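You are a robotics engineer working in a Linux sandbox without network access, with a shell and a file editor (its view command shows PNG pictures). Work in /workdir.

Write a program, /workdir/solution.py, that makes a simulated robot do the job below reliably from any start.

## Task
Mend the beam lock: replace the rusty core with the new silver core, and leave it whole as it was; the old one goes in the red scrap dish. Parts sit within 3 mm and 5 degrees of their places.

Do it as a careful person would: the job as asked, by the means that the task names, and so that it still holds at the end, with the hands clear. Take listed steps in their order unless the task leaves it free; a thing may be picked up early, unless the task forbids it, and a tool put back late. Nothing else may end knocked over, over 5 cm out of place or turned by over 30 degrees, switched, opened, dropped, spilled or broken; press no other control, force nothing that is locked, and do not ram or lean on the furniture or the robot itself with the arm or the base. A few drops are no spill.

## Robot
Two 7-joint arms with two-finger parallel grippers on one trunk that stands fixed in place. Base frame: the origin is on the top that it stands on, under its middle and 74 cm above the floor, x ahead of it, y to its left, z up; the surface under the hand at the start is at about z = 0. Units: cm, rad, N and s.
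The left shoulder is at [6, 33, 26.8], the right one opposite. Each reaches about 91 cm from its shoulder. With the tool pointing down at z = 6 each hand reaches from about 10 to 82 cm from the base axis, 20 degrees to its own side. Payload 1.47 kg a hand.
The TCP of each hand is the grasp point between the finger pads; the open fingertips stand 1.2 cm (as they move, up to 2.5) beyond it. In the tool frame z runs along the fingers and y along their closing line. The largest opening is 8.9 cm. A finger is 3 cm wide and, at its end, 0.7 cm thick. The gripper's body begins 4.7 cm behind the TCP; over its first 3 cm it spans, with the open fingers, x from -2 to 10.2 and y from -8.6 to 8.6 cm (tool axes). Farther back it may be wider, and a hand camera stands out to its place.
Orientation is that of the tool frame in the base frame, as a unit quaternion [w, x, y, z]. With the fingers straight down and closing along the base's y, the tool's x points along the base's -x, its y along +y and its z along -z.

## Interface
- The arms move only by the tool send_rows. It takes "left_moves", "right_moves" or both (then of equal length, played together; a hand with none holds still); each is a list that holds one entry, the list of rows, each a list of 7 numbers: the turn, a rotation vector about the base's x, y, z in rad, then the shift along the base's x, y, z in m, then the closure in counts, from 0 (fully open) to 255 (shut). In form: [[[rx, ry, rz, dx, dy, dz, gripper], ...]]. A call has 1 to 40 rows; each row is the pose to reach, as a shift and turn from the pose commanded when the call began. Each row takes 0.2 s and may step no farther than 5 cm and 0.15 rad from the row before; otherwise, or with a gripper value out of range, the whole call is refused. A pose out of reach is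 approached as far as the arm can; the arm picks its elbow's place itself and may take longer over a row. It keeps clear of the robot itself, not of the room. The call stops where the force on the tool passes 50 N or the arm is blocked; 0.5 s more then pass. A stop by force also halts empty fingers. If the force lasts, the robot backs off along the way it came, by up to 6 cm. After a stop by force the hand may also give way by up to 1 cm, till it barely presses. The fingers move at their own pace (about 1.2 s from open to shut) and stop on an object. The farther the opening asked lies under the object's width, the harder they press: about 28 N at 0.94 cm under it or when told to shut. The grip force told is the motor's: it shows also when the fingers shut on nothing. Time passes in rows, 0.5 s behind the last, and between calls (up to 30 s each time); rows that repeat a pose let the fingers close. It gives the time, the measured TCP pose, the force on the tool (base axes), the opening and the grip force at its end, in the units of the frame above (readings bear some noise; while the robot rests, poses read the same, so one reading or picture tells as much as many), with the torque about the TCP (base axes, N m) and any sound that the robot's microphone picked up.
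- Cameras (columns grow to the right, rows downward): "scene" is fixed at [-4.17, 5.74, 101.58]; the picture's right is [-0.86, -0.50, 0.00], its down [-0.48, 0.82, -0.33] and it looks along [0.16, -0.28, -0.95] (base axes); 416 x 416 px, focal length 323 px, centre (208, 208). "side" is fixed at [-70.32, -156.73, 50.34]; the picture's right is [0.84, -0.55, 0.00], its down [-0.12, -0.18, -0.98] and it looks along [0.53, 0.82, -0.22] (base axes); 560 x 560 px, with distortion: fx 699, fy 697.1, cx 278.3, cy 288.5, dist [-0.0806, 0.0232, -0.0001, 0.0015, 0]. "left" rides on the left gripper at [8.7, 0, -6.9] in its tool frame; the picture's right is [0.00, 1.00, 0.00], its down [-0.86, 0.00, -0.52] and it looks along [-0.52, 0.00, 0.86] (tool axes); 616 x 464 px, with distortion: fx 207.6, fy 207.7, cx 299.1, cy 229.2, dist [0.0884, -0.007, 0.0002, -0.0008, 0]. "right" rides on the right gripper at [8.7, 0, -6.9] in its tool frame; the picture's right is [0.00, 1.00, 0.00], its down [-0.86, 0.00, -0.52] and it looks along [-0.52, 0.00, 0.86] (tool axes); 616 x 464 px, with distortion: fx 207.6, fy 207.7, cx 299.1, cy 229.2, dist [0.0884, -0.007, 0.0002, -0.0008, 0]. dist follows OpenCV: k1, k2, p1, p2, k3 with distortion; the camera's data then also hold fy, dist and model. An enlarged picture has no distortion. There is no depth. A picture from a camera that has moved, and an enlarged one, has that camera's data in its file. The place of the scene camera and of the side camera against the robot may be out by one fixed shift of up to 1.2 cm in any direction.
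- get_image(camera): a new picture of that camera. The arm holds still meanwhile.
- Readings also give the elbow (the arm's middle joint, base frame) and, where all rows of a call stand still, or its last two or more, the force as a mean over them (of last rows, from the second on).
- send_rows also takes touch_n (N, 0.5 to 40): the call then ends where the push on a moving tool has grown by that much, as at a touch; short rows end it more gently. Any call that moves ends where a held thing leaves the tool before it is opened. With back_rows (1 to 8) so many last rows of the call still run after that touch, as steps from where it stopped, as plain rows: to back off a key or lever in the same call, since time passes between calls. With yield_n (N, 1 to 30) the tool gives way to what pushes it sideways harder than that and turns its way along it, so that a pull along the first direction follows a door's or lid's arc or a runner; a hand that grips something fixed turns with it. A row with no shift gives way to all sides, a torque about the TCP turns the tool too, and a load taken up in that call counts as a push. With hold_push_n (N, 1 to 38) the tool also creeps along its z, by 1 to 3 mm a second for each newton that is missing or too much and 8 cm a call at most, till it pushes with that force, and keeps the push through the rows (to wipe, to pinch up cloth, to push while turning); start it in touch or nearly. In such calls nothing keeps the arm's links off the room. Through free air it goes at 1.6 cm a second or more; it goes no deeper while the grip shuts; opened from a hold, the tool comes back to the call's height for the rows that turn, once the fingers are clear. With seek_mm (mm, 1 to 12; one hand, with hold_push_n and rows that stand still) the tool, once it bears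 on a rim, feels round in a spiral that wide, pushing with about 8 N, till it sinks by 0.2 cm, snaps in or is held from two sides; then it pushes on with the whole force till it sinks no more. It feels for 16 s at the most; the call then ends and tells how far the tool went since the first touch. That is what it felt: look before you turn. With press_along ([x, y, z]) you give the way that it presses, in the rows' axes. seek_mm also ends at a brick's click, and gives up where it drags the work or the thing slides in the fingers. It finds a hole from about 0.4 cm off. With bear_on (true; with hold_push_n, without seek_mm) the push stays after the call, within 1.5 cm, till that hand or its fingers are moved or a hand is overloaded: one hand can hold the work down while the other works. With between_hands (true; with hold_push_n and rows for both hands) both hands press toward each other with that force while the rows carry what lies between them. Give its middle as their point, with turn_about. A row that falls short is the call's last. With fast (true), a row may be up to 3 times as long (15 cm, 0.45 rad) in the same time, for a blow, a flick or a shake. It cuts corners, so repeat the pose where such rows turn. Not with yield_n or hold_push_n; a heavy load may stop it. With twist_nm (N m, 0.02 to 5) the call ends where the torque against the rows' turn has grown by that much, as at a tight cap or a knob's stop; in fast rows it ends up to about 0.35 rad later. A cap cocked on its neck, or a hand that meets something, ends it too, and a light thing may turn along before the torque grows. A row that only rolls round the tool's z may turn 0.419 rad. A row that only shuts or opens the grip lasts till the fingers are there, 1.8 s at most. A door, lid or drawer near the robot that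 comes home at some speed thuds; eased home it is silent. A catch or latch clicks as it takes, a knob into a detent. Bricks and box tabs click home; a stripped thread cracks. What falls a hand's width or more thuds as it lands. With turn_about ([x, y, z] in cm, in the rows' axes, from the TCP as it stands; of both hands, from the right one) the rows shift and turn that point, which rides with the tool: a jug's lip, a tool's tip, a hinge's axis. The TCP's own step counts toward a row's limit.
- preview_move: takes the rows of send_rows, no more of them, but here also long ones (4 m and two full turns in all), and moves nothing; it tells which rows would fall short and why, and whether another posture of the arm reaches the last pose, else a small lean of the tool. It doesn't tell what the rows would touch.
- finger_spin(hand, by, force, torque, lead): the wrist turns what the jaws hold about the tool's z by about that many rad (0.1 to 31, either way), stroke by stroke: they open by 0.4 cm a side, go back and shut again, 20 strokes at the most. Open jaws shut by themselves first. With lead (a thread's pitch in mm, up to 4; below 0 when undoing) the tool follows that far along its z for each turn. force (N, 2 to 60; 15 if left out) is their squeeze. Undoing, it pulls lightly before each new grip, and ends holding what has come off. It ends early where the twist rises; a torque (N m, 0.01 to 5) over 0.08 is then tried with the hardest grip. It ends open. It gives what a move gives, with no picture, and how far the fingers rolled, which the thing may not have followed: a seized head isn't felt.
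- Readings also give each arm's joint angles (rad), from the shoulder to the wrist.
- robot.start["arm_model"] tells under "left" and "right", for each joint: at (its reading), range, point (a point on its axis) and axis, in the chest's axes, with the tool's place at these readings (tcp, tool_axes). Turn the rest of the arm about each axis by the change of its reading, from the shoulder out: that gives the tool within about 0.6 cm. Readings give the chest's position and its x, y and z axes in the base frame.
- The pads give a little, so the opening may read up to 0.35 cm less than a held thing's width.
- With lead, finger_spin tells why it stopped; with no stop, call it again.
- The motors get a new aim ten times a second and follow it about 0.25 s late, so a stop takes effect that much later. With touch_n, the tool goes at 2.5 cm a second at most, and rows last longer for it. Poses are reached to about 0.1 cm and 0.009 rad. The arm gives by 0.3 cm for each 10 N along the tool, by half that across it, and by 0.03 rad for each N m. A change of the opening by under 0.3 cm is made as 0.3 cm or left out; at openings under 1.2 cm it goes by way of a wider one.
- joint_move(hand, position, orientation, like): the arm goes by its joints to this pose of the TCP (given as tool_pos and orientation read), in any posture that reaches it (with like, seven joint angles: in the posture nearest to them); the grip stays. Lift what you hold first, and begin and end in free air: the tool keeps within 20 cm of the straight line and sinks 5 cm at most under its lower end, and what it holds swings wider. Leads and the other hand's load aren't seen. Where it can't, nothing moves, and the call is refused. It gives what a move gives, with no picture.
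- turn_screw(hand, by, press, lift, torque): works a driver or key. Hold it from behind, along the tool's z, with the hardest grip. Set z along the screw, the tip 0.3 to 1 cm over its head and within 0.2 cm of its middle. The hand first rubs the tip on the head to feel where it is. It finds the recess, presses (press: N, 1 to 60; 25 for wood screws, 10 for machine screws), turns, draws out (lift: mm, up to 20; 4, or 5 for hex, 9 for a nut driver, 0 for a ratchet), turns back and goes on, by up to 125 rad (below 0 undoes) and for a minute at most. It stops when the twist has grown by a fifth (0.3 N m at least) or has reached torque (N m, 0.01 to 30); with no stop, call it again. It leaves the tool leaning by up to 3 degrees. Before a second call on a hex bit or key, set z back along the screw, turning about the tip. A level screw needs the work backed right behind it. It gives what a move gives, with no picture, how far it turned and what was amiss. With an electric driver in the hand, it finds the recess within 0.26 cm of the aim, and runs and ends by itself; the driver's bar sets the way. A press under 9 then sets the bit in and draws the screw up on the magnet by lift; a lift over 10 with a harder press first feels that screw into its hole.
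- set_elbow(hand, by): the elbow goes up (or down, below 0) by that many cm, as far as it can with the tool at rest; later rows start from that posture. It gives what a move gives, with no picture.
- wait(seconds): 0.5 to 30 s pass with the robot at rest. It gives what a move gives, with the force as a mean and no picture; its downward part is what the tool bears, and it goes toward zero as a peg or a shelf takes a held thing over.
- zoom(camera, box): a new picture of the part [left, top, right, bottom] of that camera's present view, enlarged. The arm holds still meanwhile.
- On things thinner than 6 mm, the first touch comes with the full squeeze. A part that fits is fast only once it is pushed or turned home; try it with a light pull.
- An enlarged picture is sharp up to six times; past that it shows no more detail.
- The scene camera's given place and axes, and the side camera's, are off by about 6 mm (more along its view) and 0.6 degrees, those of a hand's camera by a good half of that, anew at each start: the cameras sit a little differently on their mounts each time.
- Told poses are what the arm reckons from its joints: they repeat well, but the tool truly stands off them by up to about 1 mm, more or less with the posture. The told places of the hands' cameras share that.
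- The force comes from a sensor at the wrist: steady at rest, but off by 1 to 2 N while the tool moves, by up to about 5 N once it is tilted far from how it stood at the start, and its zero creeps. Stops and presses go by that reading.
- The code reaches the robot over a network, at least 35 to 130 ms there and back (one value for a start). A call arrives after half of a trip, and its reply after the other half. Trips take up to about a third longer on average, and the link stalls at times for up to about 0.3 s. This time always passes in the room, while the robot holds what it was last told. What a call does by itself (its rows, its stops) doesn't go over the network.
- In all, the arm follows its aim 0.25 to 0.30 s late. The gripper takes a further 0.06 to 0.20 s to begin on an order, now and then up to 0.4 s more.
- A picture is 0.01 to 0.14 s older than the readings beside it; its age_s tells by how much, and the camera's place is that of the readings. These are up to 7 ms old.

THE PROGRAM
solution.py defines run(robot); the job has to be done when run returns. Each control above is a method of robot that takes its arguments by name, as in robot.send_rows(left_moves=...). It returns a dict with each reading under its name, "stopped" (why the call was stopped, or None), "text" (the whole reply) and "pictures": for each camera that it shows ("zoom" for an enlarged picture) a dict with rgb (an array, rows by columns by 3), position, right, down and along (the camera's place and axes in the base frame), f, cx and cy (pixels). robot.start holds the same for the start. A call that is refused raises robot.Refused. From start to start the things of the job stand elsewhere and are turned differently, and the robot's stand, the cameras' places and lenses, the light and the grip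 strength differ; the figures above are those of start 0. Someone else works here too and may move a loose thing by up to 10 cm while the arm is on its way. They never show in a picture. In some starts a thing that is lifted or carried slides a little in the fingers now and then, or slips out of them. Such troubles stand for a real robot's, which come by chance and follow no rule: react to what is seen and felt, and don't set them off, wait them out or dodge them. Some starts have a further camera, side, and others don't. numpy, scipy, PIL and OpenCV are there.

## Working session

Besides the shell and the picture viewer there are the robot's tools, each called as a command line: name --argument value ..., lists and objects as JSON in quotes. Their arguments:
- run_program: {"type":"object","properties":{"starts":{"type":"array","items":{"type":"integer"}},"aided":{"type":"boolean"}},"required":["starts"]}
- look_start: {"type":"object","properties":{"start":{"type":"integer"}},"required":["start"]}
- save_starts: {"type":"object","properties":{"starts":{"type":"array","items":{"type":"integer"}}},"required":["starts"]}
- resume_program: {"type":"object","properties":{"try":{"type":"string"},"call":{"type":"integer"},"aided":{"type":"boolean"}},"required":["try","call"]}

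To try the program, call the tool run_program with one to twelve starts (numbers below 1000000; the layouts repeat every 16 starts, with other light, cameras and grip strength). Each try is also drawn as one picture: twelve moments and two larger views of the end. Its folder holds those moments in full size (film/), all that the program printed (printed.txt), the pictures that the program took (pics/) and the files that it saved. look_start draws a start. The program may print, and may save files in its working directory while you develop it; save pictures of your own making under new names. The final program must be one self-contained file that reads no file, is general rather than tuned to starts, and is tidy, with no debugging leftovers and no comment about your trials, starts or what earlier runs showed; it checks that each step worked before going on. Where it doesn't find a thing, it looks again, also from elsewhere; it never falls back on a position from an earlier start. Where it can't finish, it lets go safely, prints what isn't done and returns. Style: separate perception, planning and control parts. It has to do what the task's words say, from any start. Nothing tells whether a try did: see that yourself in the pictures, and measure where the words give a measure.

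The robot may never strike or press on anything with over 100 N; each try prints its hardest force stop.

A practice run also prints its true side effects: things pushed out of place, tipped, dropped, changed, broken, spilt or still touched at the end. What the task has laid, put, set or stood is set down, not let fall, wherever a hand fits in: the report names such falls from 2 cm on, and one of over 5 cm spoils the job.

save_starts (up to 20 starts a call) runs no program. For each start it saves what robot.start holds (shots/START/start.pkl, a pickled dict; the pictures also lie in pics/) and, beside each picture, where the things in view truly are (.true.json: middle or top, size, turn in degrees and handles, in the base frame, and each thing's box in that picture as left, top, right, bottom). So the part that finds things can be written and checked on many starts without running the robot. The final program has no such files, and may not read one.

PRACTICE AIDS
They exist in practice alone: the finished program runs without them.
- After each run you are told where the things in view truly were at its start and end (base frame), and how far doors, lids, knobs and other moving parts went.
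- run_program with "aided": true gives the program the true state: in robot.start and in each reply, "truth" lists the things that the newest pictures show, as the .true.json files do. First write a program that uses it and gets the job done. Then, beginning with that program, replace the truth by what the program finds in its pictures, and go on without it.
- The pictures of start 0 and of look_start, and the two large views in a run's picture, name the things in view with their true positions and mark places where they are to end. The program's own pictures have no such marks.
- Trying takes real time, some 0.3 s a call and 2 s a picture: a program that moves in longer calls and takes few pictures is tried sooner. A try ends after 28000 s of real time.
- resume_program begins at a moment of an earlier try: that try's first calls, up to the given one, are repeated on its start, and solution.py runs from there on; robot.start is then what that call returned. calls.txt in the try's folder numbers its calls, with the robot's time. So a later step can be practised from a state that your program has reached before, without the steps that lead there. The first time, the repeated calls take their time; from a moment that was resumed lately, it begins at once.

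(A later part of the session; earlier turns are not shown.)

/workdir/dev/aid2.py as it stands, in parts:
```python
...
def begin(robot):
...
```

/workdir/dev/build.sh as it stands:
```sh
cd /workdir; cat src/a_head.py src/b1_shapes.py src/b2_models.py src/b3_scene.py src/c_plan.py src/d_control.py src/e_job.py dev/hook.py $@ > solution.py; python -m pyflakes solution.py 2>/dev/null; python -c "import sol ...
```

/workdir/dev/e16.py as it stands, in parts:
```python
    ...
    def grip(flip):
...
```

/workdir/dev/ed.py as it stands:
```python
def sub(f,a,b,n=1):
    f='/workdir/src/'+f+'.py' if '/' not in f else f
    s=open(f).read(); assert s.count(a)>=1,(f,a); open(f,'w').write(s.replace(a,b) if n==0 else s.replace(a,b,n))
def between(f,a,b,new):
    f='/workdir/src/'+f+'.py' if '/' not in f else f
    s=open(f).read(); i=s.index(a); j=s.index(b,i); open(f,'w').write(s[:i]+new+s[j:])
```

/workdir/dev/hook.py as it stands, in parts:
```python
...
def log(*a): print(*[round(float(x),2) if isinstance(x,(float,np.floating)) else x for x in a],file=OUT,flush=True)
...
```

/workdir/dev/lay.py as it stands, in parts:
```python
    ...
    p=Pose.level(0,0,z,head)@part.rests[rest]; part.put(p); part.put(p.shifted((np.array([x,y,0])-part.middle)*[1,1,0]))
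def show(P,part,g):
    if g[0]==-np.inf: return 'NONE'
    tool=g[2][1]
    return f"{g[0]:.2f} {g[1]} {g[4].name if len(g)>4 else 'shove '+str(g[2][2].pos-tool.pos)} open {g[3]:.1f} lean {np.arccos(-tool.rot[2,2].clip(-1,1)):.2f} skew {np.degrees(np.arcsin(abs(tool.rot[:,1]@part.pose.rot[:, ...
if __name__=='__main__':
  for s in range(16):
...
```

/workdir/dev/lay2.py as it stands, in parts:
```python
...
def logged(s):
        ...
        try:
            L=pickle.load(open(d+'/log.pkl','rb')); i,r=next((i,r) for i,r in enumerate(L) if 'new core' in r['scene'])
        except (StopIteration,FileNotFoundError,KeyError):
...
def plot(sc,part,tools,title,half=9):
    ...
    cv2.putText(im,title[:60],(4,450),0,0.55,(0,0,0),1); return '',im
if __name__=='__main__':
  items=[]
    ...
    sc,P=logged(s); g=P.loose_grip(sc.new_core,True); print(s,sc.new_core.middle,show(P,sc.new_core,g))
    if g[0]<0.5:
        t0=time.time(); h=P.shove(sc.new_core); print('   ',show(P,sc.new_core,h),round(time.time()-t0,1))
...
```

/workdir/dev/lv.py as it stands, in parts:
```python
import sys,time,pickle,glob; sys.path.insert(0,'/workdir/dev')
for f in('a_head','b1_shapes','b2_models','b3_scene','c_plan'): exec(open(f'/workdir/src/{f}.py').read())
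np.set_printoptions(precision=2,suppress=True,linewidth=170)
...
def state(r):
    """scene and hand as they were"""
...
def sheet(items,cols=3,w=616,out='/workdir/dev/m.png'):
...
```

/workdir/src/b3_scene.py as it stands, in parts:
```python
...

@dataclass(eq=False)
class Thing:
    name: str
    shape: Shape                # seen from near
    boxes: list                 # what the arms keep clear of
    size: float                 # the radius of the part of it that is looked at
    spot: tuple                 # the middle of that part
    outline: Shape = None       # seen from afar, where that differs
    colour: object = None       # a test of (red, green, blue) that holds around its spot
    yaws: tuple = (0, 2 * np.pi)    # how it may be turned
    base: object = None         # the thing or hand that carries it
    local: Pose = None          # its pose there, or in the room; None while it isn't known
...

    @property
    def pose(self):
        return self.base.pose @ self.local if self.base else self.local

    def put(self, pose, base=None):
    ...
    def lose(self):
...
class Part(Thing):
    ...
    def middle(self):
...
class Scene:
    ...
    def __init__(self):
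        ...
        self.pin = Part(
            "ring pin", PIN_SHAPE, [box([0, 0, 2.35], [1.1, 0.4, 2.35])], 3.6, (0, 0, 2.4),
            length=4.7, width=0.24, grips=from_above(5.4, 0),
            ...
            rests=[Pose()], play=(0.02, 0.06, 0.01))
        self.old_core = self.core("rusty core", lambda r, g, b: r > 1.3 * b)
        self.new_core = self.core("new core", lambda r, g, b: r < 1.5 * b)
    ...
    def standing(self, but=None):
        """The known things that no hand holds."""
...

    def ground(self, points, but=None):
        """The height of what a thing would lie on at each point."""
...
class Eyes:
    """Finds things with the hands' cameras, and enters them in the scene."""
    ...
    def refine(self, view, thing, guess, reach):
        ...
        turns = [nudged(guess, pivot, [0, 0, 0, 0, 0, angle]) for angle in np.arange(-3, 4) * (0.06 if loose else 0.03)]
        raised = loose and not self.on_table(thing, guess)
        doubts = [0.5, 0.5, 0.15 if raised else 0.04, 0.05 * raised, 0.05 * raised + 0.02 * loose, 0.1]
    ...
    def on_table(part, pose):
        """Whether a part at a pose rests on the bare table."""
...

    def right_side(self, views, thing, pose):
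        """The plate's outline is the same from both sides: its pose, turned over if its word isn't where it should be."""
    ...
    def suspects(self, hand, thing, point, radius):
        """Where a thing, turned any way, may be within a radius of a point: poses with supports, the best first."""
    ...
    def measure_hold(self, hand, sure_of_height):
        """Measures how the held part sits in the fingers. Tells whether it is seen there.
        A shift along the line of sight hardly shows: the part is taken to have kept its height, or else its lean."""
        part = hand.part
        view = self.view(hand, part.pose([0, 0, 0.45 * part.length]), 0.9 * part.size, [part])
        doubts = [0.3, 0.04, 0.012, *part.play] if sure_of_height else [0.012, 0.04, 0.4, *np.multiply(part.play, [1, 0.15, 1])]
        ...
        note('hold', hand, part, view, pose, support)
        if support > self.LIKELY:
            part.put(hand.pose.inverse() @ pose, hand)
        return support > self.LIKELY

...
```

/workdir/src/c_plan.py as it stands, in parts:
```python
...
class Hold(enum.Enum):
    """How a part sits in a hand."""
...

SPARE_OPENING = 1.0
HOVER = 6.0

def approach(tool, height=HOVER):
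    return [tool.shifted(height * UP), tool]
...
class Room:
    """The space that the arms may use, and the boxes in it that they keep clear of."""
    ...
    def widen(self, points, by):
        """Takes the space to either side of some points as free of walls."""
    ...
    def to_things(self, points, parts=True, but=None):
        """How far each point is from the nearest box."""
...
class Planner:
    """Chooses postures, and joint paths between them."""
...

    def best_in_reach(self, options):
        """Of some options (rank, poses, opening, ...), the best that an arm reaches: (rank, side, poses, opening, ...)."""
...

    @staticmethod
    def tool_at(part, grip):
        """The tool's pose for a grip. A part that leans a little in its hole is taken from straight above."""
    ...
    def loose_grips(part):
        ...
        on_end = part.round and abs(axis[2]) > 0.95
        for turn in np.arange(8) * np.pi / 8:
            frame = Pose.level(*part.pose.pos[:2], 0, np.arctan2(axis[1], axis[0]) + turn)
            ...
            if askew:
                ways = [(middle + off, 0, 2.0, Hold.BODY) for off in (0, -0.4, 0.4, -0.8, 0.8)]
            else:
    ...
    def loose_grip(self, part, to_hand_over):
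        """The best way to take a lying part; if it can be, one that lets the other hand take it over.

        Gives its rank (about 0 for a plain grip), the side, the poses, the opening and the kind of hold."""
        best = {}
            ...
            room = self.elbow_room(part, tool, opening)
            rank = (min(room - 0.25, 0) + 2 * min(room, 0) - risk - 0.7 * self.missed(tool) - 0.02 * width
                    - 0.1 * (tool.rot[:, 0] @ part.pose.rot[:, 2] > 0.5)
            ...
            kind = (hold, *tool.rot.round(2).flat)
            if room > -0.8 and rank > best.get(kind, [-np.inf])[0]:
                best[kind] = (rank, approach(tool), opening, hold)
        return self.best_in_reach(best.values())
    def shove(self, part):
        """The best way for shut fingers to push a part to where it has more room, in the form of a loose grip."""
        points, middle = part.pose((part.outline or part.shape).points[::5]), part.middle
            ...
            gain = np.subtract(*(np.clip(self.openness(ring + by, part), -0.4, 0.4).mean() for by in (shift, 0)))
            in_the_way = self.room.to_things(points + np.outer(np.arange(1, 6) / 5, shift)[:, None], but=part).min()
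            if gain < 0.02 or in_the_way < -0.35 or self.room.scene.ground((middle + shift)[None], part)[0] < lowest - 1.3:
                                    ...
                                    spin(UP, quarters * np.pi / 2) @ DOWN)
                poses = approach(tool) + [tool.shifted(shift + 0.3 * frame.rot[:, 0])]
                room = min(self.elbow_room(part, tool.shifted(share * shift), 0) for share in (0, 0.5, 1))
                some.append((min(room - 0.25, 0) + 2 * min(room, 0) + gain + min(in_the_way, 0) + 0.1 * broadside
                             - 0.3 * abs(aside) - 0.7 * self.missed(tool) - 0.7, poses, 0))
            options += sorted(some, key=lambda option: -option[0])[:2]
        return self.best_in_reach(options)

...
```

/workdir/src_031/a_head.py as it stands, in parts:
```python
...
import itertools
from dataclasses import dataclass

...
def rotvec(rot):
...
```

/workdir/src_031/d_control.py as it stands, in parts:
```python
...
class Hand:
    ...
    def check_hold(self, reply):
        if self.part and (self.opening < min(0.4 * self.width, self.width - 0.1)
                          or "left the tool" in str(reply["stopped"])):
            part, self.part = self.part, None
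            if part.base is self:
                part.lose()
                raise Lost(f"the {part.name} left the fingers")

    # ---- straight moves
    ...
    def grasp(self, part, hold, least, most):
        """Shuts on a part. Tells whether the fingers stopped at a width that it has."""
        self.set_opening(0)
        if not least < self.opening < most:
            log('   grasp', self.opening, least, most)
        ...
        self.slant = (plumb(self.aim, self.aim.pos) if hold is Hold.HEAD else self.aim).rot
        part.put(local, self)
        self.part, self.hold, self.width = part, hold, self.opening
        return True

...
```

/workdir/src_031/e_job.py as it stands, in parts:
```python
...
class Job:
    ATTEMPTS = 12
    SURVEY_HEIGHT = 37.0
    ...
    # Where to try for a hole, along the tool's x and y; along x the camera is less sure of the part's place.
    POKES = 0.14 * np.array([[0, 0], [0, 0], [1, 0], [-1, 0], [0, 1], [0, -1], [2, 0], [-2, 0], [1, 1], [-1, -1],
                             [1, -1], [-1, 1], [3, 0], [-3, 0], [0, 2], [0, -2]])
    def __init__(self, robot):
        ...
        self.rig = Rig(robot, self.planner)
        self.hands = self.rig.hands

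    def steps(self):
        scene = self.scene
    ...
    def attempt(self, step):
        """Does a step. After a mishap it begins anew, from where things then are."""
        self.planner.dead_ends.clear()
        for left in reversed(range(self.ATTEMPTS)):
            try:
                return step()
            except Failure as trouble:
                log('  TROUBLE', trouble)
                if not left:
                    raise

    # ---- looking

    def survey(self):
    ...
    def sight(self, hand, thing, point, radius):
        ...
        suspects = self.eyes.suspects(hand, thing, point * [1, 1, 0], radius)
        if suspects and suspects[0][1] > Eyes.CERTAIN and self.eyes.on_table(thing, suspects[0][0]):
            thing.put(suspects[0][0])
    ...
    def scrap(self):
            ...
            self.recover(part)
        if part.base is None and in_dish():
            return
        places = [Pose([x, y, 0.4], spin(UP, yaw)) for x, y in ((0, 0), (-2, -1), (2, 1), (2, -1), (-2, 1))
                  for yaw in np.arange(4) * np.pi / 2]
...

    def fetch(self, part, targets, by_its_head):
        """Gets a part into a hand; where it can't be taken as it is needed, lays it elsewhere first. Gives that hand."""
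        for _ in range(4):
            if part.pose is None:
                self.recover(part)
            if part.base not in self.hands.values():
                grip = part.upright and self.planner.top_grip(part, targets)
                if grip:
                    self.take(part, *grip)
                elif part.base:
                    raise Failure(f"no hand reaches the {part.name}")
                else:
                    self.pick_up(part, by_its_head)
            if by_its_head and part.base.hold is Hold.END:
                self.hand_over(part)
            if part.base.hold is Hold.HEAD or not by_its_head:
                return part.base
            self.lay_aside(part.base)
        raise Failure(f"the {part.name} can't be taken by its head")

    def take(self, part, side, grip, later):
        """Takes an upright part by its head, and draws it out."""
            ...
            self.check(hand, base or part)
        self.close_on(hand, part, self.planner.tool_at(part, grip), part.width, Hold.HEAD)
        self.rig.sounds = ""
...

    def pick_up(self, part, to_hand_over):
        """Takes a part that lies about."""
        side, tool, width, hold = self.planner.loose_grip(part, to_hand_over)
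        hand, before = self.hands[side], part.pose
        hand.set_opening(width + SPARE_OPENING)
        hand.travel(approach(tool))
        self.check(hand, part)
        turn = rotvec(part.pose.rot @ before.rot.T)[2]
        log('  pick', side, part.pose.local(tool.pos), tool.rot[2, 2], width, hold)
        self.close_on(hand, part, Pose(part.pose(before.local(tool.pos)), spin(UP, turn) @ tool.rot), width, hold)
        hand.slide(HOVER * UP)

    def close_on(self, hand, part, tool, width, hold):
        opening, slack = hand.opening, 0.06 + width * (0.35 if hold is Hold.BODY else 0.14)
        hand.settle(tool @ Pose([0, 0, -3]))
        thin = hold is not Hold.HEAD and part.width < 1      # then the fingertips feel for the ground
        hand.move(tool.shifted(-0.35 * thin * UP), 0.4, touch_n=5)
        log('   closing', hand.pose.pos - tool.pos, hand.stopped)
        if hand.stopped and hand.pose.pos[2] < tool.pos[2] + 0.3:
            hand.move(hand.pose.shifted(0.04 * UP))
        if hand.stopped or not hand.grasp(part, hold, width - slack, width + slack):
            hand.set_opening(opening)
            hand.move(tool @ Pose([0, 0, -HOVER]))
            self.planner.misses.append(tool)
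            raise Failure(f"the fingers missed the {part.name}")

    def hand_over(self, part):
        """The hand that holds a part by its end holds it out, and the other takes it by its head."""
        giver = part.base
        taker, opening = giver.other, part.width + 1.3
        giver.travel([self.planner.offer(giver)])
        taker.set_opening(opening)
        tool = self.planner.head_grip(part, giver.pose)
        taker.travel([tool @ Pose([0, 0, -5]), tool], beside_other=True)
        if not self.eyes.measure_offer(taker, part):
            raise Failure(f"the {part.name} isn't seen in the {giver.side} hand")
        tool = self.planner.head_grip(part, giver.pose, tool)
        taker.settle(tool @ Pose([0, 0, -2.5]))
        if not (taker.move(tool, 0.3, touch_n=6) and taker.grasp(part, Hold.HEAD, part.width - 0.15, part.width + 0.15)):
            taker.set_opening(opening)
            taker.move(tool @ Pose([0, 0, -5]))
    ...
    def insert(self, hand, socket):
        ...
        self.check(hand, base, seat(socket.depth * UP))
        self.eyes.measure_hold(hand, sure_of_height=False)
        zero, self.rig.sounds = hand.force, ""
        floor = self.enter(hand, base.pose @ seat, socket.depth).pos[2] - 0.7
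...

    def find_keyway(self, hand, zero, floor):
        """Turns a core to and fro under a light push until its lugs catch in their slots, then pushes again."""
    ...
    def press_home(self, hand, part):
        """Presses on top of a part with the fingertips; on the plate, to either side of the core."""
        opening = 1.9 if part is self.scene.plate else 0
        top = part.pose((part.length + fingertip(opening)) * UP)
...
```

View /workdir/dev/m.png

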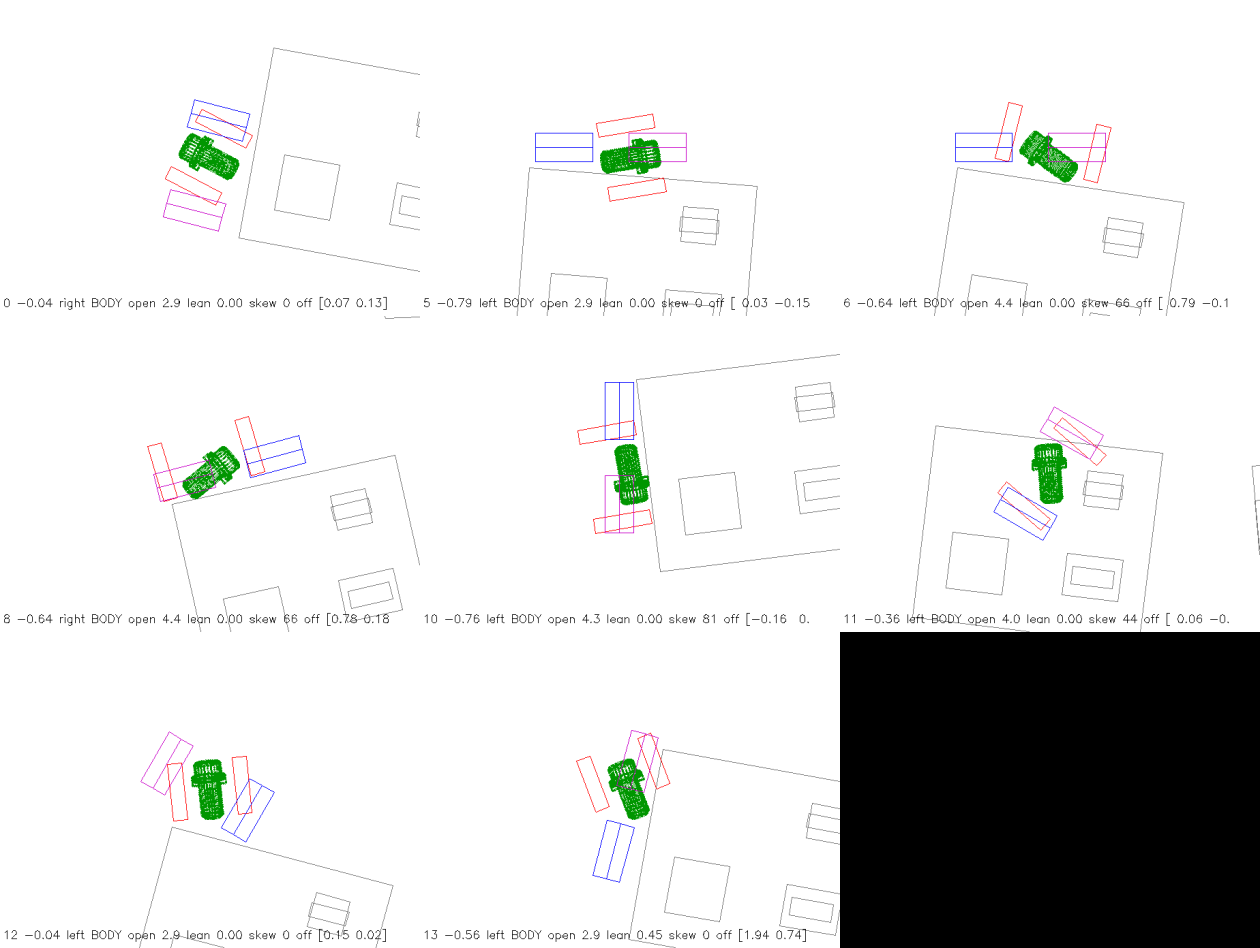

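```bash
cd /workdir/dev; python - <<'E'
from ed import *
sub('c_plan','for turn in np.arange(8) * np.pi / 8:','for turn in np.arange(0, 3.1, np.pi / (8 if on_end else 16)):')
sub('c_plan','for off in (0, -0.4, 0.4, -0.8, 0.8)]','for off in np.arange(-4, 5) * 0.22]')
sub('c_plan','min(room - 0.25, 0) + 2 * min(room, 0)','crowding(room)',0)
sub('c_plan','''def approach(tool''','''def crowding(room):
    """How much a small gap around the gripper, or an overlap, lowers the rank of a pose."""
    return min(room - 0.2, 0) + 5 * min(room, 0)


def approach(tool''')
sub('c_plan','if room > -0.8 and','if room > -0.5 and')

# control
sub('d_control','''        if self.part and (self.opening < min(0.4 * self.width, self.width - 0.1)
                          or "left the tool" in str(reply["stopped"])):''','''        if self.part and (self.opening < 0.1 or "left the tool" in str(reply["stopped"])):''')
sub('d_control','''                part.lose()
                raise Lost''','''                part.lose()
                part.fallen = True
                raise Lost''')
sub('d_control','''        part.put(local, self)
''','''        part.put(local, self)
        part.fallen = False
''')
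sub('d_control','''        self.set_opening(0)
        if not least''','''        self.set_opening(0)
        if not least''')

# job
sub('e_job','ATTEMPTS = 12','ATTEMPTS = 14')
sub('e_job','''        self.hands = self.rig.hands
''','''        self.hands = self.rig.hands
        self.mishaps = 0        # in the present step
''')
between('e_job','        self.planner.dead_ends.clear()','    # ---- looking','''        self.planner.dead_ends.clear()
        self.planner.misses.clear()
        for self.mishaps in itertools.count():
            try:
                return step()
            except Failure as trouble:
                log('  TROUBLE', trouble)
                if self.mishaps == self.MOST_MISHAPS:
                    raise

''')
sub('e_job','ATTEMPTS = 14','MOST_MISHAPS = 14')
sub('e_job','''        if part.base is None and in_dish():
            return
''','''        if part.base is None and in_dish() and not (part.fallen and self.mishaps < self.MOST_MISHAPS / 2):
            return
''')
between('e_job','    def fetch(self','    def take(self','''    def fetch(self, part, targets, by_its_head):
        """Gets a part into a hand; where it can't be taken as it is needed, lays it elsewhere first. Gives that hand."""
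        for _ in range(12):
            if part.pose is None:
                self.recover(part)
            elif part.base in self.hands.values():
                if part.base.hold is Hold.HEAD or not by_its_head:
                    return part.base
                if part.base.hold is Hold.END:
                    self.hand_over(part)
                else:
                    self.lay_aside(part.base)
            elif grip := part.upright and self.planner.top_grip(part, targets):
                self.take(part, *grip)
            elif part.base:
                raise Failure(f"no hand reaches the {part.name}")
            else:
                self.pick_up(part, by_its_head)
        raise Failure(f"the {part.name} can't be taken as it is needed")

''')
between('e_job','    def pick_up(self','    def hand_over(self','''    def pick_up(self, part, to_hand_over):
        """Takes a part that lies about, or shoves it out of a spot that is too tight for that."""
        plan = self.planner.loose_grip(part, to_hand_over)
        if plan.rank < -0.9:
            plan = max(plan, self.planner.shove(part), key=lambda plan: plan.rank)
        if not plan.side:
            raise Failure(f"no hand gets at the {part.name}")
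        hand, before = self.hands[plan.side], part.pose
        hand.set_opening(max(plan.opening, 2.2))
        hand.travel(plan.poses)
        self.check(hand, part)
        distance, angle = before.gap(part.pose)
        if distance > 0.8 or angle > 0.25:      # then the plan is made anew
            return
        moved = Pose(part.middle, spin(UP, rotvec(part.pose.rot @ before.rot.T)[2])) @ Pose(-before([0, 0, part.length / 2]))
        tools = [moved @ pose for pose in plan.poses[1:]]
        log('  pick', plan.side, round(plan.rank, 2), (tools[0].pos - part.middle)[:2], 'skew', tools[0].rot[:, 1] @ part.pose.rot[:, 2], 'lean', tools[0].rot[2, 2], plan.opening, plan.hold)
        hand.set_opening(plan.opening)
        if plan.hold:
            self.close_on(hand, part, tools[0], plan.hold)
            hand.slide(HOVER * UP)
        else:
            self.shove(hand, part, *tools)

    def shove(self, hand, part, begin, end):
        self.planner.misses.append(begin)
        hand.settle(begin.shifted(3 * UP))
        if hand.move(begin, 0.25, touch_n=5):
            hand.move(end, 0.3, touch_n=6)
        log('   shoved', hand.pose.pos - begin.pos, hand.pose.pos - end.pos)
        hand.move(hand.pose.shifted(HOVER * UP))
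        part.lose()

    def close_on(self, hand, part, tool, hold):
        opening = hand.opening
        if hold is Hold.BODY:
            least, most = part.thinnest - 0.1, opening - 0.3
        else:
            width = part.stem[1] if part.stem and hold is Hold.END else part.width
            least, most = 0.86 * width - 0.06, 1.14 * width + 0.06
        hand.settle(tool @ Pose([0, 0, -3]))
        thin = hold is not Hold.HEAD and part.width < 1      # then the fingertips feel for the ground
        hand.move(tool.shifted(-0.35 * thin * UP), 0.3, touch_n=5)
        log('   closing', hand.pose.pos - tool.pos, hand.stopped)
        if hand.stopped and hand.pose.pos[2] < tool.pos[2] + 0.3:
            hand.move(hand.pose.shifted(0.04 * UP))
        if hand.stopped or not hand.grasp(part, hold, least, most):
            hand.set_opening(opening)
            hand.move(tool @ Pose([0, 0, -HOVER]))
            self.planner.misses.append(tool)
            if not part.base:
                self.check(hand, part)
            raise Failure(f"the fingers missed the {part.name}")
        log('   width', hand.opening)

''')
sub('e_job','self.planner.tool_at(part, grip), part.width, Hold.HEAD)','self.planner.tool_at(part, grip), Hold.HEAD)')
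between('e_job','        part = hand.part\n        for k, poke in enumerate(self.POKES)','    def find_keyway','''        part, pokes, gauged = hand.part, list(self.POKES), False
        while pokes:
            tool = seat @ part.local.inverse() @ Pose([*pokes.pop(0), 0])
            hand.settle(tool.shifted((depth + (0.5 if gauged else 1.0)) * UP), 0.05)
            touched = hand.feel_down(tool.pos[2] - 0.8)
            short = hand.pose.pos[2] - tool.pos[2]
            log('  insert', part.name, len(pokes), short, self.rig.sounds)
            if touched and short < depth / 2:
                return tool
            hand.slide((depth + 0.8 - min(short, depth)) * UP, 0.3)
            if not touched:
                break
            if not gauged and short > depth - 0.2:      # it stood on the rim, which tells how far it sticks out of the fingers
                part.local = part.local.shifted(min(short - depth, 1) * UP)
                hand.slide(3 * UP)
                self.eyes.measure_hold(hand, sure_of_height=True)
                pokes, gauged = list(self.POKES), True
        hand.slide(4 * UP)
        raise Failure(f"the {part.name} doesn't find its hole")

''')
sub('e_job','np.array([[0, 0], [0, 0], [1, 0]','np.array([[0, 0], [1, 0]')
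sub('e_job','''        self.eyes.measure_hold(hand, sure_of_height=False)
''','''        if not self.eyes.measure_hold(hand, sure_of_height=False):
            self.eyes.measure_hold(hand, sure_of_height=True)
''')
sub('e_job','opening = 1.9 if part','opening = 1.6 if part')
sub('e_job','''        if suspects and suspects[0][1] > Eyes.CERTAIN and self.eyes.on_table(thing, suspects[0][0]):''','''        if suspects and suspects[0][1] > Eyes.CERTAIN and self.scene.lies_free(thing, suspects[0][0]):''')
sub('b3_scene','''    def ground(self''','''    def lies_free(self, part, pose):
        """Whether a part at a pose rests on the bare table, apart from the other parts."""
        return part.on_table(pose) and all(np.linalg.norm((other.middle - pose(part.spot))[:2]) > 3.2 for other in self.standing(part)
                                           if isinstance(other, Part) and other.base is None)

    def ground(self''')
between('b3_scene','    @staticmethod\n    def on_table','    def right_side','')
sub('b3_scene','not self.on_table(thing, guess)','not thing.on_table(guess)')
sub('b3_scene','''    @property
    def balls(self):''','''    def on_table(self, pose):
        """Whether it rests on the bare table at a pose."""
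        return any(abs(abs(rest.rot[2, 2]) - abs(pose.rot[2, 2])) < 0.07
                   and abs(rest([0, 0, self.length / 2])[2] - pose([0, 0, self.length / 2])[2]) < 0.2
                   and (self.stem or abs(pose.rot[2, 2]) > 0.995) for rest in self.rests)

    @property
    def thinnest(self):
        """The least width at which the fingers can have a hold on it."""
        return min(self.width, self.stem[1] if self.stem else self.length)

    @property
    def balls(self):''')
sub('b3_scene','''        if support > self.LIKELY:
            part.put(hand.pose.inverse() @ pose, hand)''','''        if support > self.LIKELY:
            log('   slid', (hand.pose.inverse() @ pose).pos - part.local.pos, rotvec(hand.pose.rot.T @ pose.rot @ part.local.rot.T))
            part.put(hand.pose.inverse() @ pose, hand)''')

# plans as a small class
sub('c_plan','''SPARE_OPENING = 1.0''','''@dataclass
class Plan:
    """A way to take a lying part, or to shove it."""
    rank: float = -np.inf       # about 0 for a plain grip
    poses: list = ()            # of the tool, from above the part on
    opening: float = 0
    hold: Hold = None           # None for a shove
    side: str = None


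SPARE_OPENING = 1.0''')
between('c_plan','    def best_in_reach','    @staticmethod\n    def tool_at','''    def best_in_reach(self, plans):
        """The best of some plans with the arm that serves it best; a hard reach lowers a plan's rank."""
        best = Plan()
        for plan, side in itertools.product(sorted(plans, key=lambda plan: -plan.rank), SIDES):
            if plan.rank < best.rank:
                break
            merit = self.merit(side, plan.poses, plan.opening)
            rank = plan.rank + 4 * min(merit - 0.25, 0) + 0.05 * (merit - 1)
            if merit > -0.15 and rank > best.rank:
                best = replace(plan, rank=rank, side=side)
        return best

''')
sub('a_head','import dataclass','import dataclass, replace')
sub('c_plan','''takes it over.

''' if False else '''lets the other hand take it over.

        Gives its rank (about 0 for a plain grip), the side, the poses, the opening and the kind of hold."""''','''lets the other hand take it over."""''')
sub('c_plan','''rank > best.get(kind, [-np.inf])[0]:
                best[kind] = (rank, approach(tool), opening, hold)''','''rank > best.get(kind, Plan()).rank:
                best[kind] = Plan(rank, approach(tool), opening, hold)''')
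sub('c_plan','to where it has more room, in the form of a loose grip.','to where it has more room.')
between('c_plan','                some.append((','        return self.best_in_reach(options)','''                some.append(Plan(crowding(room) + gain + min(in_the_way, 0) + 0.1 * broadside - 0.3 * abs(aside)
                                 - 0.7 * self.missed(tool) - 0.7, poses))
            options += sorted(some, key=lambda plan: -plan.rank)[:2]
''')
between('/workdir/dev/lay.py','def show','if __name__','''def show(P,part,g):
    if not g.side: return 'NONE'
    tool=g.poses[1]
    return f"{g.rank:.2f} {g.side} {g.hold.name if g.hold else 'shove '+str(g.poses[2].pos-tool.pos)} open {g.opening:.1f} lean {np.arccos(-tool.rot[2,2].clip(-1,1)):.2f} skew {np.degrees(np.arcsin(abs(tool.rot[:,1]@part.pose.rot[:,2]).clip(0,1))):.0f} off {(tool.pos-part.middle)[:2]} room {P.elbow_room(part,tool,g.opening):.2f}"
''')
between('/workdir/dev/lay2.py',"    if g[0]<0.5","  sheet(","""    if g.rank<0.5:
        items.append(plot(sc,sc.new_core,[(g.poses[1],g.opening)],f'{s} '+show(P,sc.new_core,g)))
""")
E
grep -n "part.length / 2\])" ../src/*.py | cut -c1-150; python lay2.py | grep -v END
cat > lg2.py <<'E'
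from lay2 import *
def case(start,run,i,name,ho,n=1):
    L=load(start,run); r=L[i]; sc,hand,by=state(r); room=Room(sc); room.widen(sc.lock.pose.pos,60); P=Planner(pickle.load(open(f'/workdir/shots/{start%16}/start.pkl','rb')),room)
    part=by[name]; part.put(Pose(*max([n for n in L[i]['notes'] if n['name']==name],key=lambda n:n['support'])['pose']))
    t=time.time(); g=P.loose_grip(part,ho); h=P.shove(part); print(start,name,part.middle,show(P,part,g),'\n    ',show(P,part,h),round(time.time()-t,1))
    return plot(sc,part,([(g.poses[1],g.opening)] if g.side else [(Pose([99,0,0]),1)])+([(p,0) for p in h.poses[1:]]),f'{start} '+show(P,part,g))
if __name__=='__main__':
    L=load(193,28); i=max(k for k,r in enumerate(L) if any(n['name']=='rusty core' and n['support']>.6 for n in r['notes']))
    sheet([case(199,31,34,'rusty core',False),case(198,31,51,'new core',True),case(195,31,58,'ring pin',True),case(196,28,46,'rusty core',False),case(195,28,53,'ring pin',True),case(193,28,i,'rusty core',False)],3,420)
E
python lg2.py
```

```text
../src/b3_scene.py:413:        pose, support = self.match(view, part, part.pose, part.pose @ Pose([0, 0, part.length / 2]),
../src/e_job.py:149:        middle = guesses[0]([0, 0, part.length / 2])
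../src/e_job.py:281:        moved = Pose(part.middle, spin(UP, rotvec(part.pose.rot @ before.rot.T)[2])) @ Pose(-before([0, 0, part.length / 2]))
../src/e_job.py:365:        patch = plumb(tool, (tool @ part.local)([0, 0, part.length / 2])).shifted(-tool.pos[2] * UP)
0 [19.31 15.6   0.86] -0.04 right BODY open 2.9 lean 0.00 skew 0 off [0.07 0.13] room 0.28
5 [24.05 49.67  0.87] -0.69 left BODY open 4.4 lean 0.00 skew 76 off [ 0.88 -0.05] room 0.18
6 [28.29 28.3   0.75] -0.59 left BODY open 4.4 lean 0.00 skew 66 off [ 0.65 -0.11] room 0.22
8 [26.14 21.53  0.87] -0.59 right BODY open 4.4 lean 0.00 skew 66 off [0.44 0.08] room 0.13
missing 10 scrap dish
(truth)10 [18.6  56.1   0.86] -0.67 left BODY open 4.3 lean 0.00 skew 81 off [-0.17  0.86] room 0.20
(truth)11 [24.2   8.    1.76] -0.33 right BODY open 2.9 lean 0.00 skew 0 off [1.64 0.12] room 0.07
(truth)12 [26.1   8.6   0.86] -0.04 left BODY open 2.9 lean 0.00 skew 0 off [0.15 0.02] room 0.34
13 [21.83 56.32  0.87] -0.53 left BODY open 2.9 lean 0.45 skew 0 off [1.94 0.74] room 0.22
missing 14 stand
199 rusty core [ 21.55 -36.01   0.94] -1.39 right BODY open 4.4 lean 0.00 skew 66 off [-0.02 -0.66] room 0.21 
     -1.21 right shove [-5.3  0.   0. ] open 0.0 lean 0.00 skew 68 off [ 2.75 -0.6 ] room 0.31 2.8
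198 new core [37.68 15.28  0.96] NONE 
     NONE 2.6
195 ring pin [32.81 -1.79  0.28] -1.22 left BODY open 5.0 lean 0.00 skew 76 off [-0.01  0.28] room -0.09 
     -2.89 left shove [0.  5.3 0. ] open 0.0 lean 0.00 skew 79 off [ 0.   -3.36] room -0.36 1.9
196 rusty core [ 14.03 -14.78   6.38] -0.05 left BODY open 2.9 lean 0.00 skew 0 off [0.24 0.05] room 0.33 
     -0.41 left shove [-1.37  5.12  0.  ] open 0.0 lean 0.00 skew 53 off [ 0.75 -2.81] room 0.36 2.2
195 ring pin [26.95 15.42  0.26] -0.27 left END open 1.2 lean 0.00 skew 0 off [0.85 1.73] room 0.01 
     -0.76 left shove [-1.37 -5.12  0.  ] open 0.0 lean 0.00 skew 11 off [1.69 3.99] room 0.21 2.9
193 rusty core [ 16.06 -29.08   1.61] -0.46 left BODY open 2.2 lean 0.45 skew 0 off [0.53 0.22] room 1.52 
     NONE 3.9
```

View /workdir/dev/m.png

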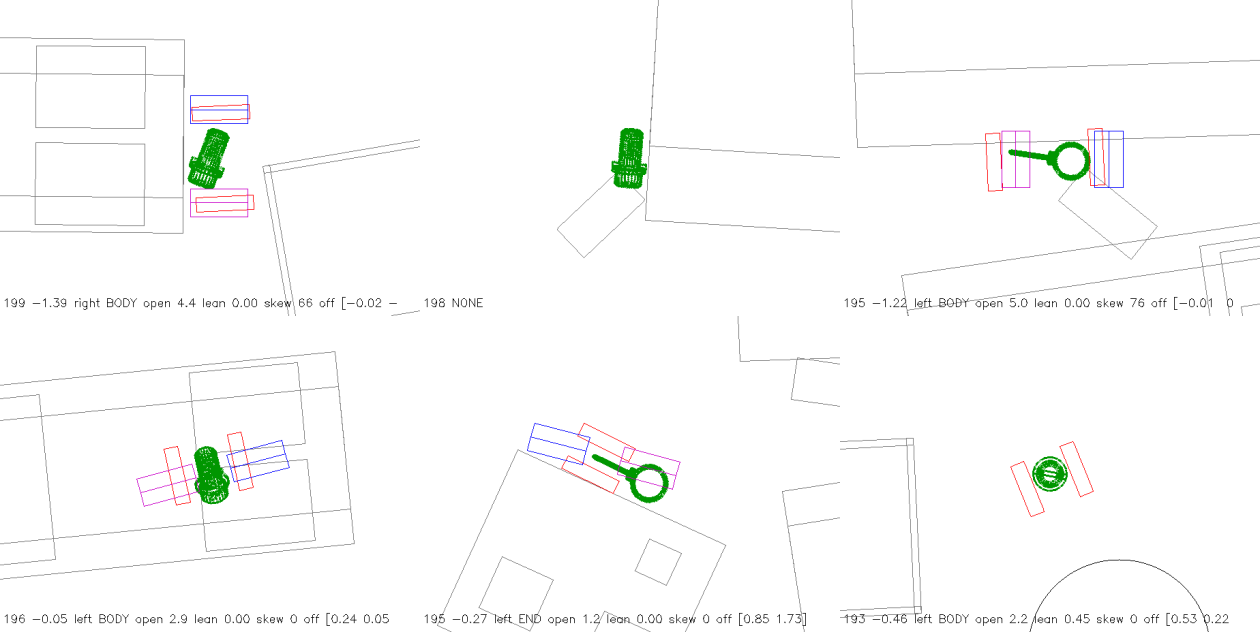

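```bash
cd /workdir/dev; python - <<'E'
from ed import *
between('c_plan','            in_the_way = self.room','                poses = approach(tool) + [tool.shifted','''            in_the_way = self.room.to_things(points + np.outer(np.arange(1, 6) / 5, shift)[:, None], parts=False).min()
            if gain < 0.02 or in_the_way < -0.35 or self.room.scene.ground((middle + shift)[None], part)[0] < lowest - 1.3:
                continue
            back, some = frame.local(points)[:, 0].min() - 0.3, []
            for quarters, aside, lean, height in itertools.product(
                    range(4), (0, -0.6, 0.6), (0, -0.3, 0.3), (0.1, 0.5 * (middle[2] - lowest))):
                broadside = quarters % 2
                tips = [back - (0.8 if broadside else 1.7), aside, height + abs(lean) * (1.3 if broadside else 0.5)]
                tool = (frame @ Pose(tips, spin(X, lean) @ spin(UP, quarters * np.pi / 2) @ DOWN)
                        @ Pose([0, 0, -fingertip(0)]))
''')
sub('c_plan','''- 0.3 * abs(aside)
                                 - 0.7''','''- 0.3 * abs(aside)
                                 - abs(lean) - 0.7''')
E
python lg2.py | head -6; cd ..; sh dev/build.sh
```

```text
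199 rusty core [ 21.55 -36.01   0.94] -1.39 right BODY open 4.4 lean 0.00 skew 66 off [-0.02 -0.66] room 0.21 
     -1.21 right shove [-5.3  0.   0. ] open 0.0 lean 0.00 skew 68 off [ 2.75 -0.6 ] room 0.31 5.3
198 new core [37.68 15.28  0.96] NONE 
     -1.05 left shove [-2.8  0.   0. ] open 0.0 lean 0.30 skew 80 off [2.75 1.33] room 0.36 5.6
195 ring pin [32.81 -1.79  0.28] -1.22 left BODY open 5.0 lean 0.00 skew 76 off [-0.01  0.28] room -0.09 
     -1.98 left shove [0.  2.8 0. ] open 0.0 lean 0.30 skew 10 off [-0.13 -4.26] room 0.11 4.7
```

run_program --starts '[213,214,216,218,219,220,221,222]' --aided true

```text
start 213: the program ran to its end; ended at 710 s after 550 calls; force stops 1, the hardest at 50 N; side effects: none; picture: runs/032_start213/film.png
truly, at the start (base frame, cm): carrier beam middle [20.7, 15.1, 4.2], turned -97.0 degrees; new silver core middle [24.1, 49.7, 0.8], turned 11.0 degrees; retaining plate middle [20.7, 15.1, 8.1], turned -97.0 degrees; ring pin middle [23.5, 14.7, 8.5], turned -97.0 degrees; blue key middle [20.7, 15.1, 8.8], turned -97.0 degrees; scrap dish top [21.5, -17.4, 0.4], turned -59.0 degrees; beam lock leaflet middle [44.9, 20.6, 13.3], turned -91.0 degrees; core stand middle [17.6, 49.3, 1.2], turned -95.0 degrees; red scrap dish middle [21.5, -17.4, 1.5], turned -59.0 degrees
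truly, at the end (base frame, cm): carrier beam middle [20.7, 15.1, 4.2], turned -97.0 degrees; new silver core middle [20.7, 15.1, 6.9], turned 83.0 degrees; retaining plate middle [20.7, 15.1, 8.1], turned -97.0 degrees; ring pin middle [23.5, 14.7, 8.5], turned -98.0 degrees; blue key middle [20.7, 15.2, 8.8], turned -97.0 degrees; rusty core middle [21.5, -17.5, 2.0], turned -157.0 degrees; scrap dish top [21.5, -17.4, 0.4], turned -59.0 degrees; beam lock leaflet middle [44.9, 20.6, 13.3], turned -91.0 degrees; green t-shirt middle [31.3, -44.7, 4.1], its own corners (two of the hem, then the upper outer ends) [[44.4, -44.8, 0.3], [29.7, -47.1, 0.2], [41.0, -34.2, 0.1], [39.8, -51.4, 0.1]], the middle of its top edge [18.3, -42.1, 0.8], 13% lying open
The new core is in the lock, the lock is whole again, and the rusty core is in the scrap dish.
 cpu 56

start 214: the program ran to its end; ended at 629 s after 459 calls; force stops 0; side effects: none; picture: runs/032_start214/film.png
truly, at the start (base frame, cm): carrier beam middle [14.5, -4.4, 4.2], turned -96.0 degrees; new silver core middle [28.3, 28.3, 0.8], turned -41.0 degrees; retaining plate middle [14.5, -4.4, 8.1], turned -96.0 degrees; ring pin middle [17.3, -4.7, 8.5], turned -96.0 degrees; blue key middle [14.5, -4.4, 8.8], turned -96.0 degrees; rusty core middle [14.5, -4.4, 6.9], turned -96.0 degrees; scrap dish top [18.4, -35.0, 0.4], turned -100.0 degrees; beam lock leaflet middle [42.6, -7.1, 13.3], turned -93.0 degrees; core stand middle [21.4, 27.9, 1.2], turned -99.0 degrees
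truly, at the end (base frame, cm): carrier beam middle [14.5, -4.4, 4.2], turned -96.0 degrees; new silver core middle [14.5, -4.4, 6.9], turned -96.0 degrees; retaining plate middle [14.5, -4.4, 8.1], turned -96.0 degrees; ring pin middle [17.3, -4.7, 8.5], turned -96.0 degrees; blue key middle [14.5, -4.4, 8.8], turned -96.0 degrees; rusty core middle [19.7, -33.2, 2.0], turned 164.0 degrees; scrap dish top [18.4, -35.0, 0.4], turned -100.0 degrees; beam lock leaflet middle [42.6, -7.1, 13.3], turned -93.0 degrees
The new core is in the lock, the lock is whole again, and the rusty core is in the scrap dish.
  TROUBLE the left arm met something at [ 20. -33.  14.]
 cpu 71

start 216: the program ran to its end; ended at 635 s after 484 calls; force stops 0; side effects: none; picture: runs/032_start216/film.png
truly, at the start (base frame, cm): carrier beam middle [24.5, -13.6, 4.2], turned -88.0 degrees; new silver core middle [26.2, 21.5, 0.9], turned 129.0 degrees; retaining plate middle [24.5, -13.6, 8.1], turned -88.0 degrees; ring pin middle [27.3, -13.5, 8.5], turned -88.0 degrees; blue key middle [24.5, -13.6, 8.8], turned -88.0 degrees; rusty core middle [24.5, -13.6, 6.9], turned -88.0 degrees; scrap dish top [20.0, -44.1, 0.4], turned -98.0 degrees; beam lock leaflet middle [45.5, -9.2, 13.3], turned -88.0 degrees; red scrap dish middle [20.0, -44.1, 1.5], turned -98.0 degrees; green t-shirt middle [31.3, -74.7, 4.1], its own corners (two of the hem, then the upper outer ends) [[44.4, -74.8, 0.3], [29.7, -77.1, 0.2], [40.9, -64.2, 0.1], [39.8, -81.4, 0.1]], the middle of its top edge [18.2, -72.1, 0.8], 13% lying open; core stand middle [20.5, 16.1, 1.2], turned -77.0 degrees
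truly, at the end (base frame, cm): carrier beam middle [24.5, -13.6, 4.2], turned -88.0 degrees; new silver core middle [24.5, -13.6, 6.9], turned -88.0 degrees; retaining plate middle [24.5, -13.6, 8.1], turned -88.0 degrees; ring pin middle [27.3, -13.5, 8.5], turned -88.0 degrees; blue key middle [24.5, -13.6, 8.8], turned -88.0 degrees; rusty core middle [20.0, -44.2, 2.0], turned 174.0 degrees; scrap dish top [20.0, -44.1, 0.4], turned -98.0 degrees; beam lock leaflet middle [45.5, -9.2, 13.3], turned -88.0 degrees
The new core is in the lock, the lock is whole again, and the rusty core is in the scrap dish.
 cpu 55

start 218: the program ran to its end; ended at 753 s after 561 calls; force stops 0; side effects: none; picture: runs/032_start218/film.png
truly, at the start (base frame, cm): carrier beam middle [22.2, 16.9, 4.2], turned -95.0 degrees; new silver core middle [18.6, 56.1, 0.8], turned 100.0 degrees; retaining plate middle [22.2, 16.9, 8.1], turned -95.0 degrees; ring pin middle [25.0, 16.7, 8.5], turned -95.0 degrees; blue key middle [22.2, 16.9, 8.8], turned -95.0 degrees; rusty core middle [22.2, 16.9, 6.9], turned -95.0 degrees; scrap dish top [13.2, -16.5, 0.4], turned -75.0 degrees; beam lock leaflet middle [43.7, 11.4, 13.3], turned -96.0 degrees; core stand middle [19.3, 48.6, 1.2], turned -83.0 degrees; red scrap dish middle [13.2, -16.5, 1.5], turned -75.0 degrees
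truly, at the end (base frame, cm): carrier beam middle [22.2, 16.9, 4.2], turned -95.0 degrees; new silver core middle [22.2, 16.9, 6.9], turned 85.0 degrees; retaining plate middle [22.2, 16.9, 8.1], turned -95.0 degrees; ring pin middle [25.0, 16.7, 8.5], turned -95.0 degrees; blue key middle [22.2, 16.9, 8.8], turned -95.0 degrees; rusty core middle [13.1, -16.6, 2.0], turned -170.0 degrees; scrap dish top [13.2, -16.5, 0.4], turned -75.0 degrees; beam lock leaflet middle [43.7, 11.4, 13.3], turned -96.0 degrees; green t-shirt middle [31.3, -44.7, 4.1], its own corners (two of the hem, then the upper outer ends) [[44.4, -44.8, 0.3], [29.7, -47.1, 0.2], [41.0, -34.2, 0.1], [39.8, -51.4, 0.1]], the middle of its top edge [18.3, -42.1, 0.8], 13% lying open
The new core is in the lock, the lock is whole again, and the rusty core is in the scrap dish.
 cpu 68

start 219: the program ran to its end; ended at 672 s after 499 calls; force stops 0; side effects: none; picture: runs/032_start219/film.png
truly, at the start (base frame, cm): carrier beam middle [20.9, -23.7, 4.2], turned -85.0 degrees; new silver core middle [24.2, 7.9, 1.8], turned -86.0 degrees; retaining plate middle [20.9, -23.7, 8.1], turned -85.0 degrees; ring pin middle [23.7, -23.4, 8.5], turned -85.0 degrees; blue key middle [20.9, -23.7, 8.8], turned -85.0 degrees; rusty core middle [20.9, -23.7, 6.9], turned -85.0 degrees; scrap dish top [12.8, -56.4, 0.4], turned -119.0 degrees; beam lock leaflet middle [45.8, -27.0, 13.3], turned -78.0 degrees; core stand middle [20.7, 8.7, 1.2], turned -97.0 degrees; red scrap dish middle [12.8, -56.4, 1.5], turned -119.0 degrees
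truly, at the end (base frame, cm): carrier beam middle [20.9, -23.6, 4.2], turned -85.0 degrees; new silver core middle [20.9, -23.6, 6.9], turned 95.0 degrees; retaining plate middle [20.9, -23.6, 8.1], turned -85.0 degrees; ring pin middle [23.7, -23.4, 8.5], turned -85.0 degrees; blue key middle [20.9, -23.7, 8.9], turned -85.0 degrees; rusty core middle [12.9, -56.4, 2.0], turned 157.0 degrees; scrap dish top [12.8, -56.4, 0.4], turned -119.0 degrees; beam lock leaflet middle [45.8, -27.0, 13.3], turned -78.0 degrees
The new core is in the lock, the lock is whole again, and the rusty core is in the scrap dish.
 cpu 69

start 220: the program ran to its end; ended at 670 s after 491 calls; force stops 1, the hardest at 50 N; side effects: none; picture: runs/032_start220/film.png
truly, at the start (base frame, cm): carrier beam middle [21.7, -24.9, 4.2], turned -80.0 degrees; new silver core middle [26.1, 8.6, 0.9], turned -84.0 degrees; retaining plate middle [21.7, -24.9, 8.1], turned -80.0 degrees; ring pin middle [24.5, -24.4, 8.5], turned -80.0 degrees; blue key middle [21.7, -24.9, 8.8], turned -80.0 degrees; rusty core middle [21.7, -24.9, 6.9], turned -80.0 degrees; beam lock leaflet middle [44.9, -29.6, 13.3], turned -98.0 degrees; red scrap dish middle [14.9, -55.3, 1.5], turned -66.0 degrees; core stand middle [17.0, 5.9, 1.2], turned -105.0 degrees; green t-shirt middle [31.3, -84.7, 4.1], its own corners (two of the hem, then the upper outer ends) [[44.4, -84.8, 0.3], [29.7, -87.1, 0.2], [40.9, -74.2, 0.1], [39.8, -91.4, 0.1]], the middle of its top edge [18.2, -82.1, 0.8], 13% lying open
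truly, at the end (base frame, cm): carrier beam middle [21.7, -24.8, 4.2], turned -80.0 degrees; new silver core middle [21.7, -24.8, 6.9], turned -80.0 degrees; retaining plate middle [21.7, -24.8, 8.1], turned -80.0 degrees; ring pin middle [24.4, -24.3, 8.5], turned -80.0 degrees; blue key middle [21.7, -24.8, 8.8], turned -81.0 degrees; rusty core middle [14.9, -55.4, 2.0], turned 124.0 degrees; scrap dish top [14.9, -55.3, 0.4], turned -66.0 degrees; beam lock leaflet middle [44.9, -29.6, 13.3], turned -98.0 degrees
The new core is in the lock, the lock is whole again, and the rusty core is in the scrap dish.
  TROUBLE the new core is not where it was
 cpu 63

start 221: the program ran to its end; ended at 727 s after 503 calls; force stops 1, the hardest at 50 N; side effects: none; picture: runs/032_start221/film.png
truly, at the start (base frame, cm): carrier beam middle [20.1, 17.5, 4.2], turned -96.0 degrees; new silver core middle [21.8, 56.3, 0.9], turned 111.0 degrees; retaining plate middle [20.1, 17.5, 8.1], turned -96.0 degrees; ring pin middle [22.9, 17.2, 8.5], turned -96.0 degrees; blue key middle [20.1, 17.5, 8.8], turned -96.0 degrees; scrap dish top [20.2, -13.5, 0.4], turned -63.0 degrees; beam lock leaflet middle [43.3, 11.1, 13.3], turned -102.0 degrees; core stand middle [17.6, 48.9, 1.2], turned -100.0 degrees; red scrap dish middle [20.2, -13.5, 1.5], turned -63.0 degrees
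truly, at the end (base frame, cm): carrier beam middle [20.1, 17.5, 4.2], turned -96.0 degrees; new silver core middle [20.1, 17.5, 6.9], turned -95.0 degrees; retaining plate middle [20.1, 17.5, 8.1], turned -96.0 degrees; ring pin middle [22.9, 17.2, 8.5], turned -96.0 degrees; blue key middle [20.1, 17.5, 8.8], turned -96.0 degrees; rusty core middle [20.1, -13.5, 2.0], turned 21.0 degrees; scrap dish top [20.2, -13.5, 0.4], turned -63.0 degrees; beam lock leaflet middle [43.3, 11.1, 13.3], turned -102.0 degrees; green t-shirt middle [31.3, -44.7, 4.1], its own corners (two of the hem, then the upper outer ends) [[44.4, -44.8, 0.3], [29.7, -47.1, 0.2], [41.0, -34.2, 0.1], [39.8, -51.4, 0.1]], the middle of its top edge [18.3, -42.1, 0.8], 13% lying open
The new core is in the lock, the lock is whole again, and the rusty core is in the scrap dish.
 cpu 86

start 222: the program ran to its end; ended at 617 s after 466 calls; force stops 0; side effects: none; picture: runs/032_start222/film.png
truly, at the start (base frame, cm): carrier beam middle [15.6, -3.8, 4.2], turned -88.0 degrees; new silver core middle [21.1, 35.0, 0.8], turned -98.0 degrees; retaining plate middle [15.6, -3.8, 8.1], turned -88.0 degrees; ring pin middle [18.4, -3.7, 8.5], turned -88.0 degrees; blue key middle [15.6, -3.8, 8.8], turned -88.0 degrees; rusty core middle [15.6, -3.8, 6.9], turned -88.0 degrees; scrap dish top [20.8, -34.8, 0.4], turned -97.0 degrees; beam lock leaflet middle [39.9, 0.4, 13.3], turned -81.0 degrees; red scrap dish middle [20.8, -34.8, 1.5], turned -97.0 degrees; core stand middle [18.5, 26.5, 1.2], turned -90.0 degrees
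truly, at the end (base frame, cm): carrier beam middle [15.6, -3.7, 4.2], turned -88.0 degrees; new silver core middle [15.6, -3.7, 6.9], turned -88.0 degrees; retaining plate middle [15.6, -3.7, 8.1], turned -87.0 degrees; ring pin middle [18.4, -3.6, 8.5], turned -87.0 degrees; blue key middle [15.6, -3.8, 8.8], turned -88.0 degrees; rusty core middle [22.0, -33.0, 2.0], turned -5.0 degrees; scrap dish top [20.8, -34.8, 0.4], turned -97.0 degrees
The new core is in the lock, the lock is whole again, and the rusty core is in the scrap dish.
 cpu 56
```

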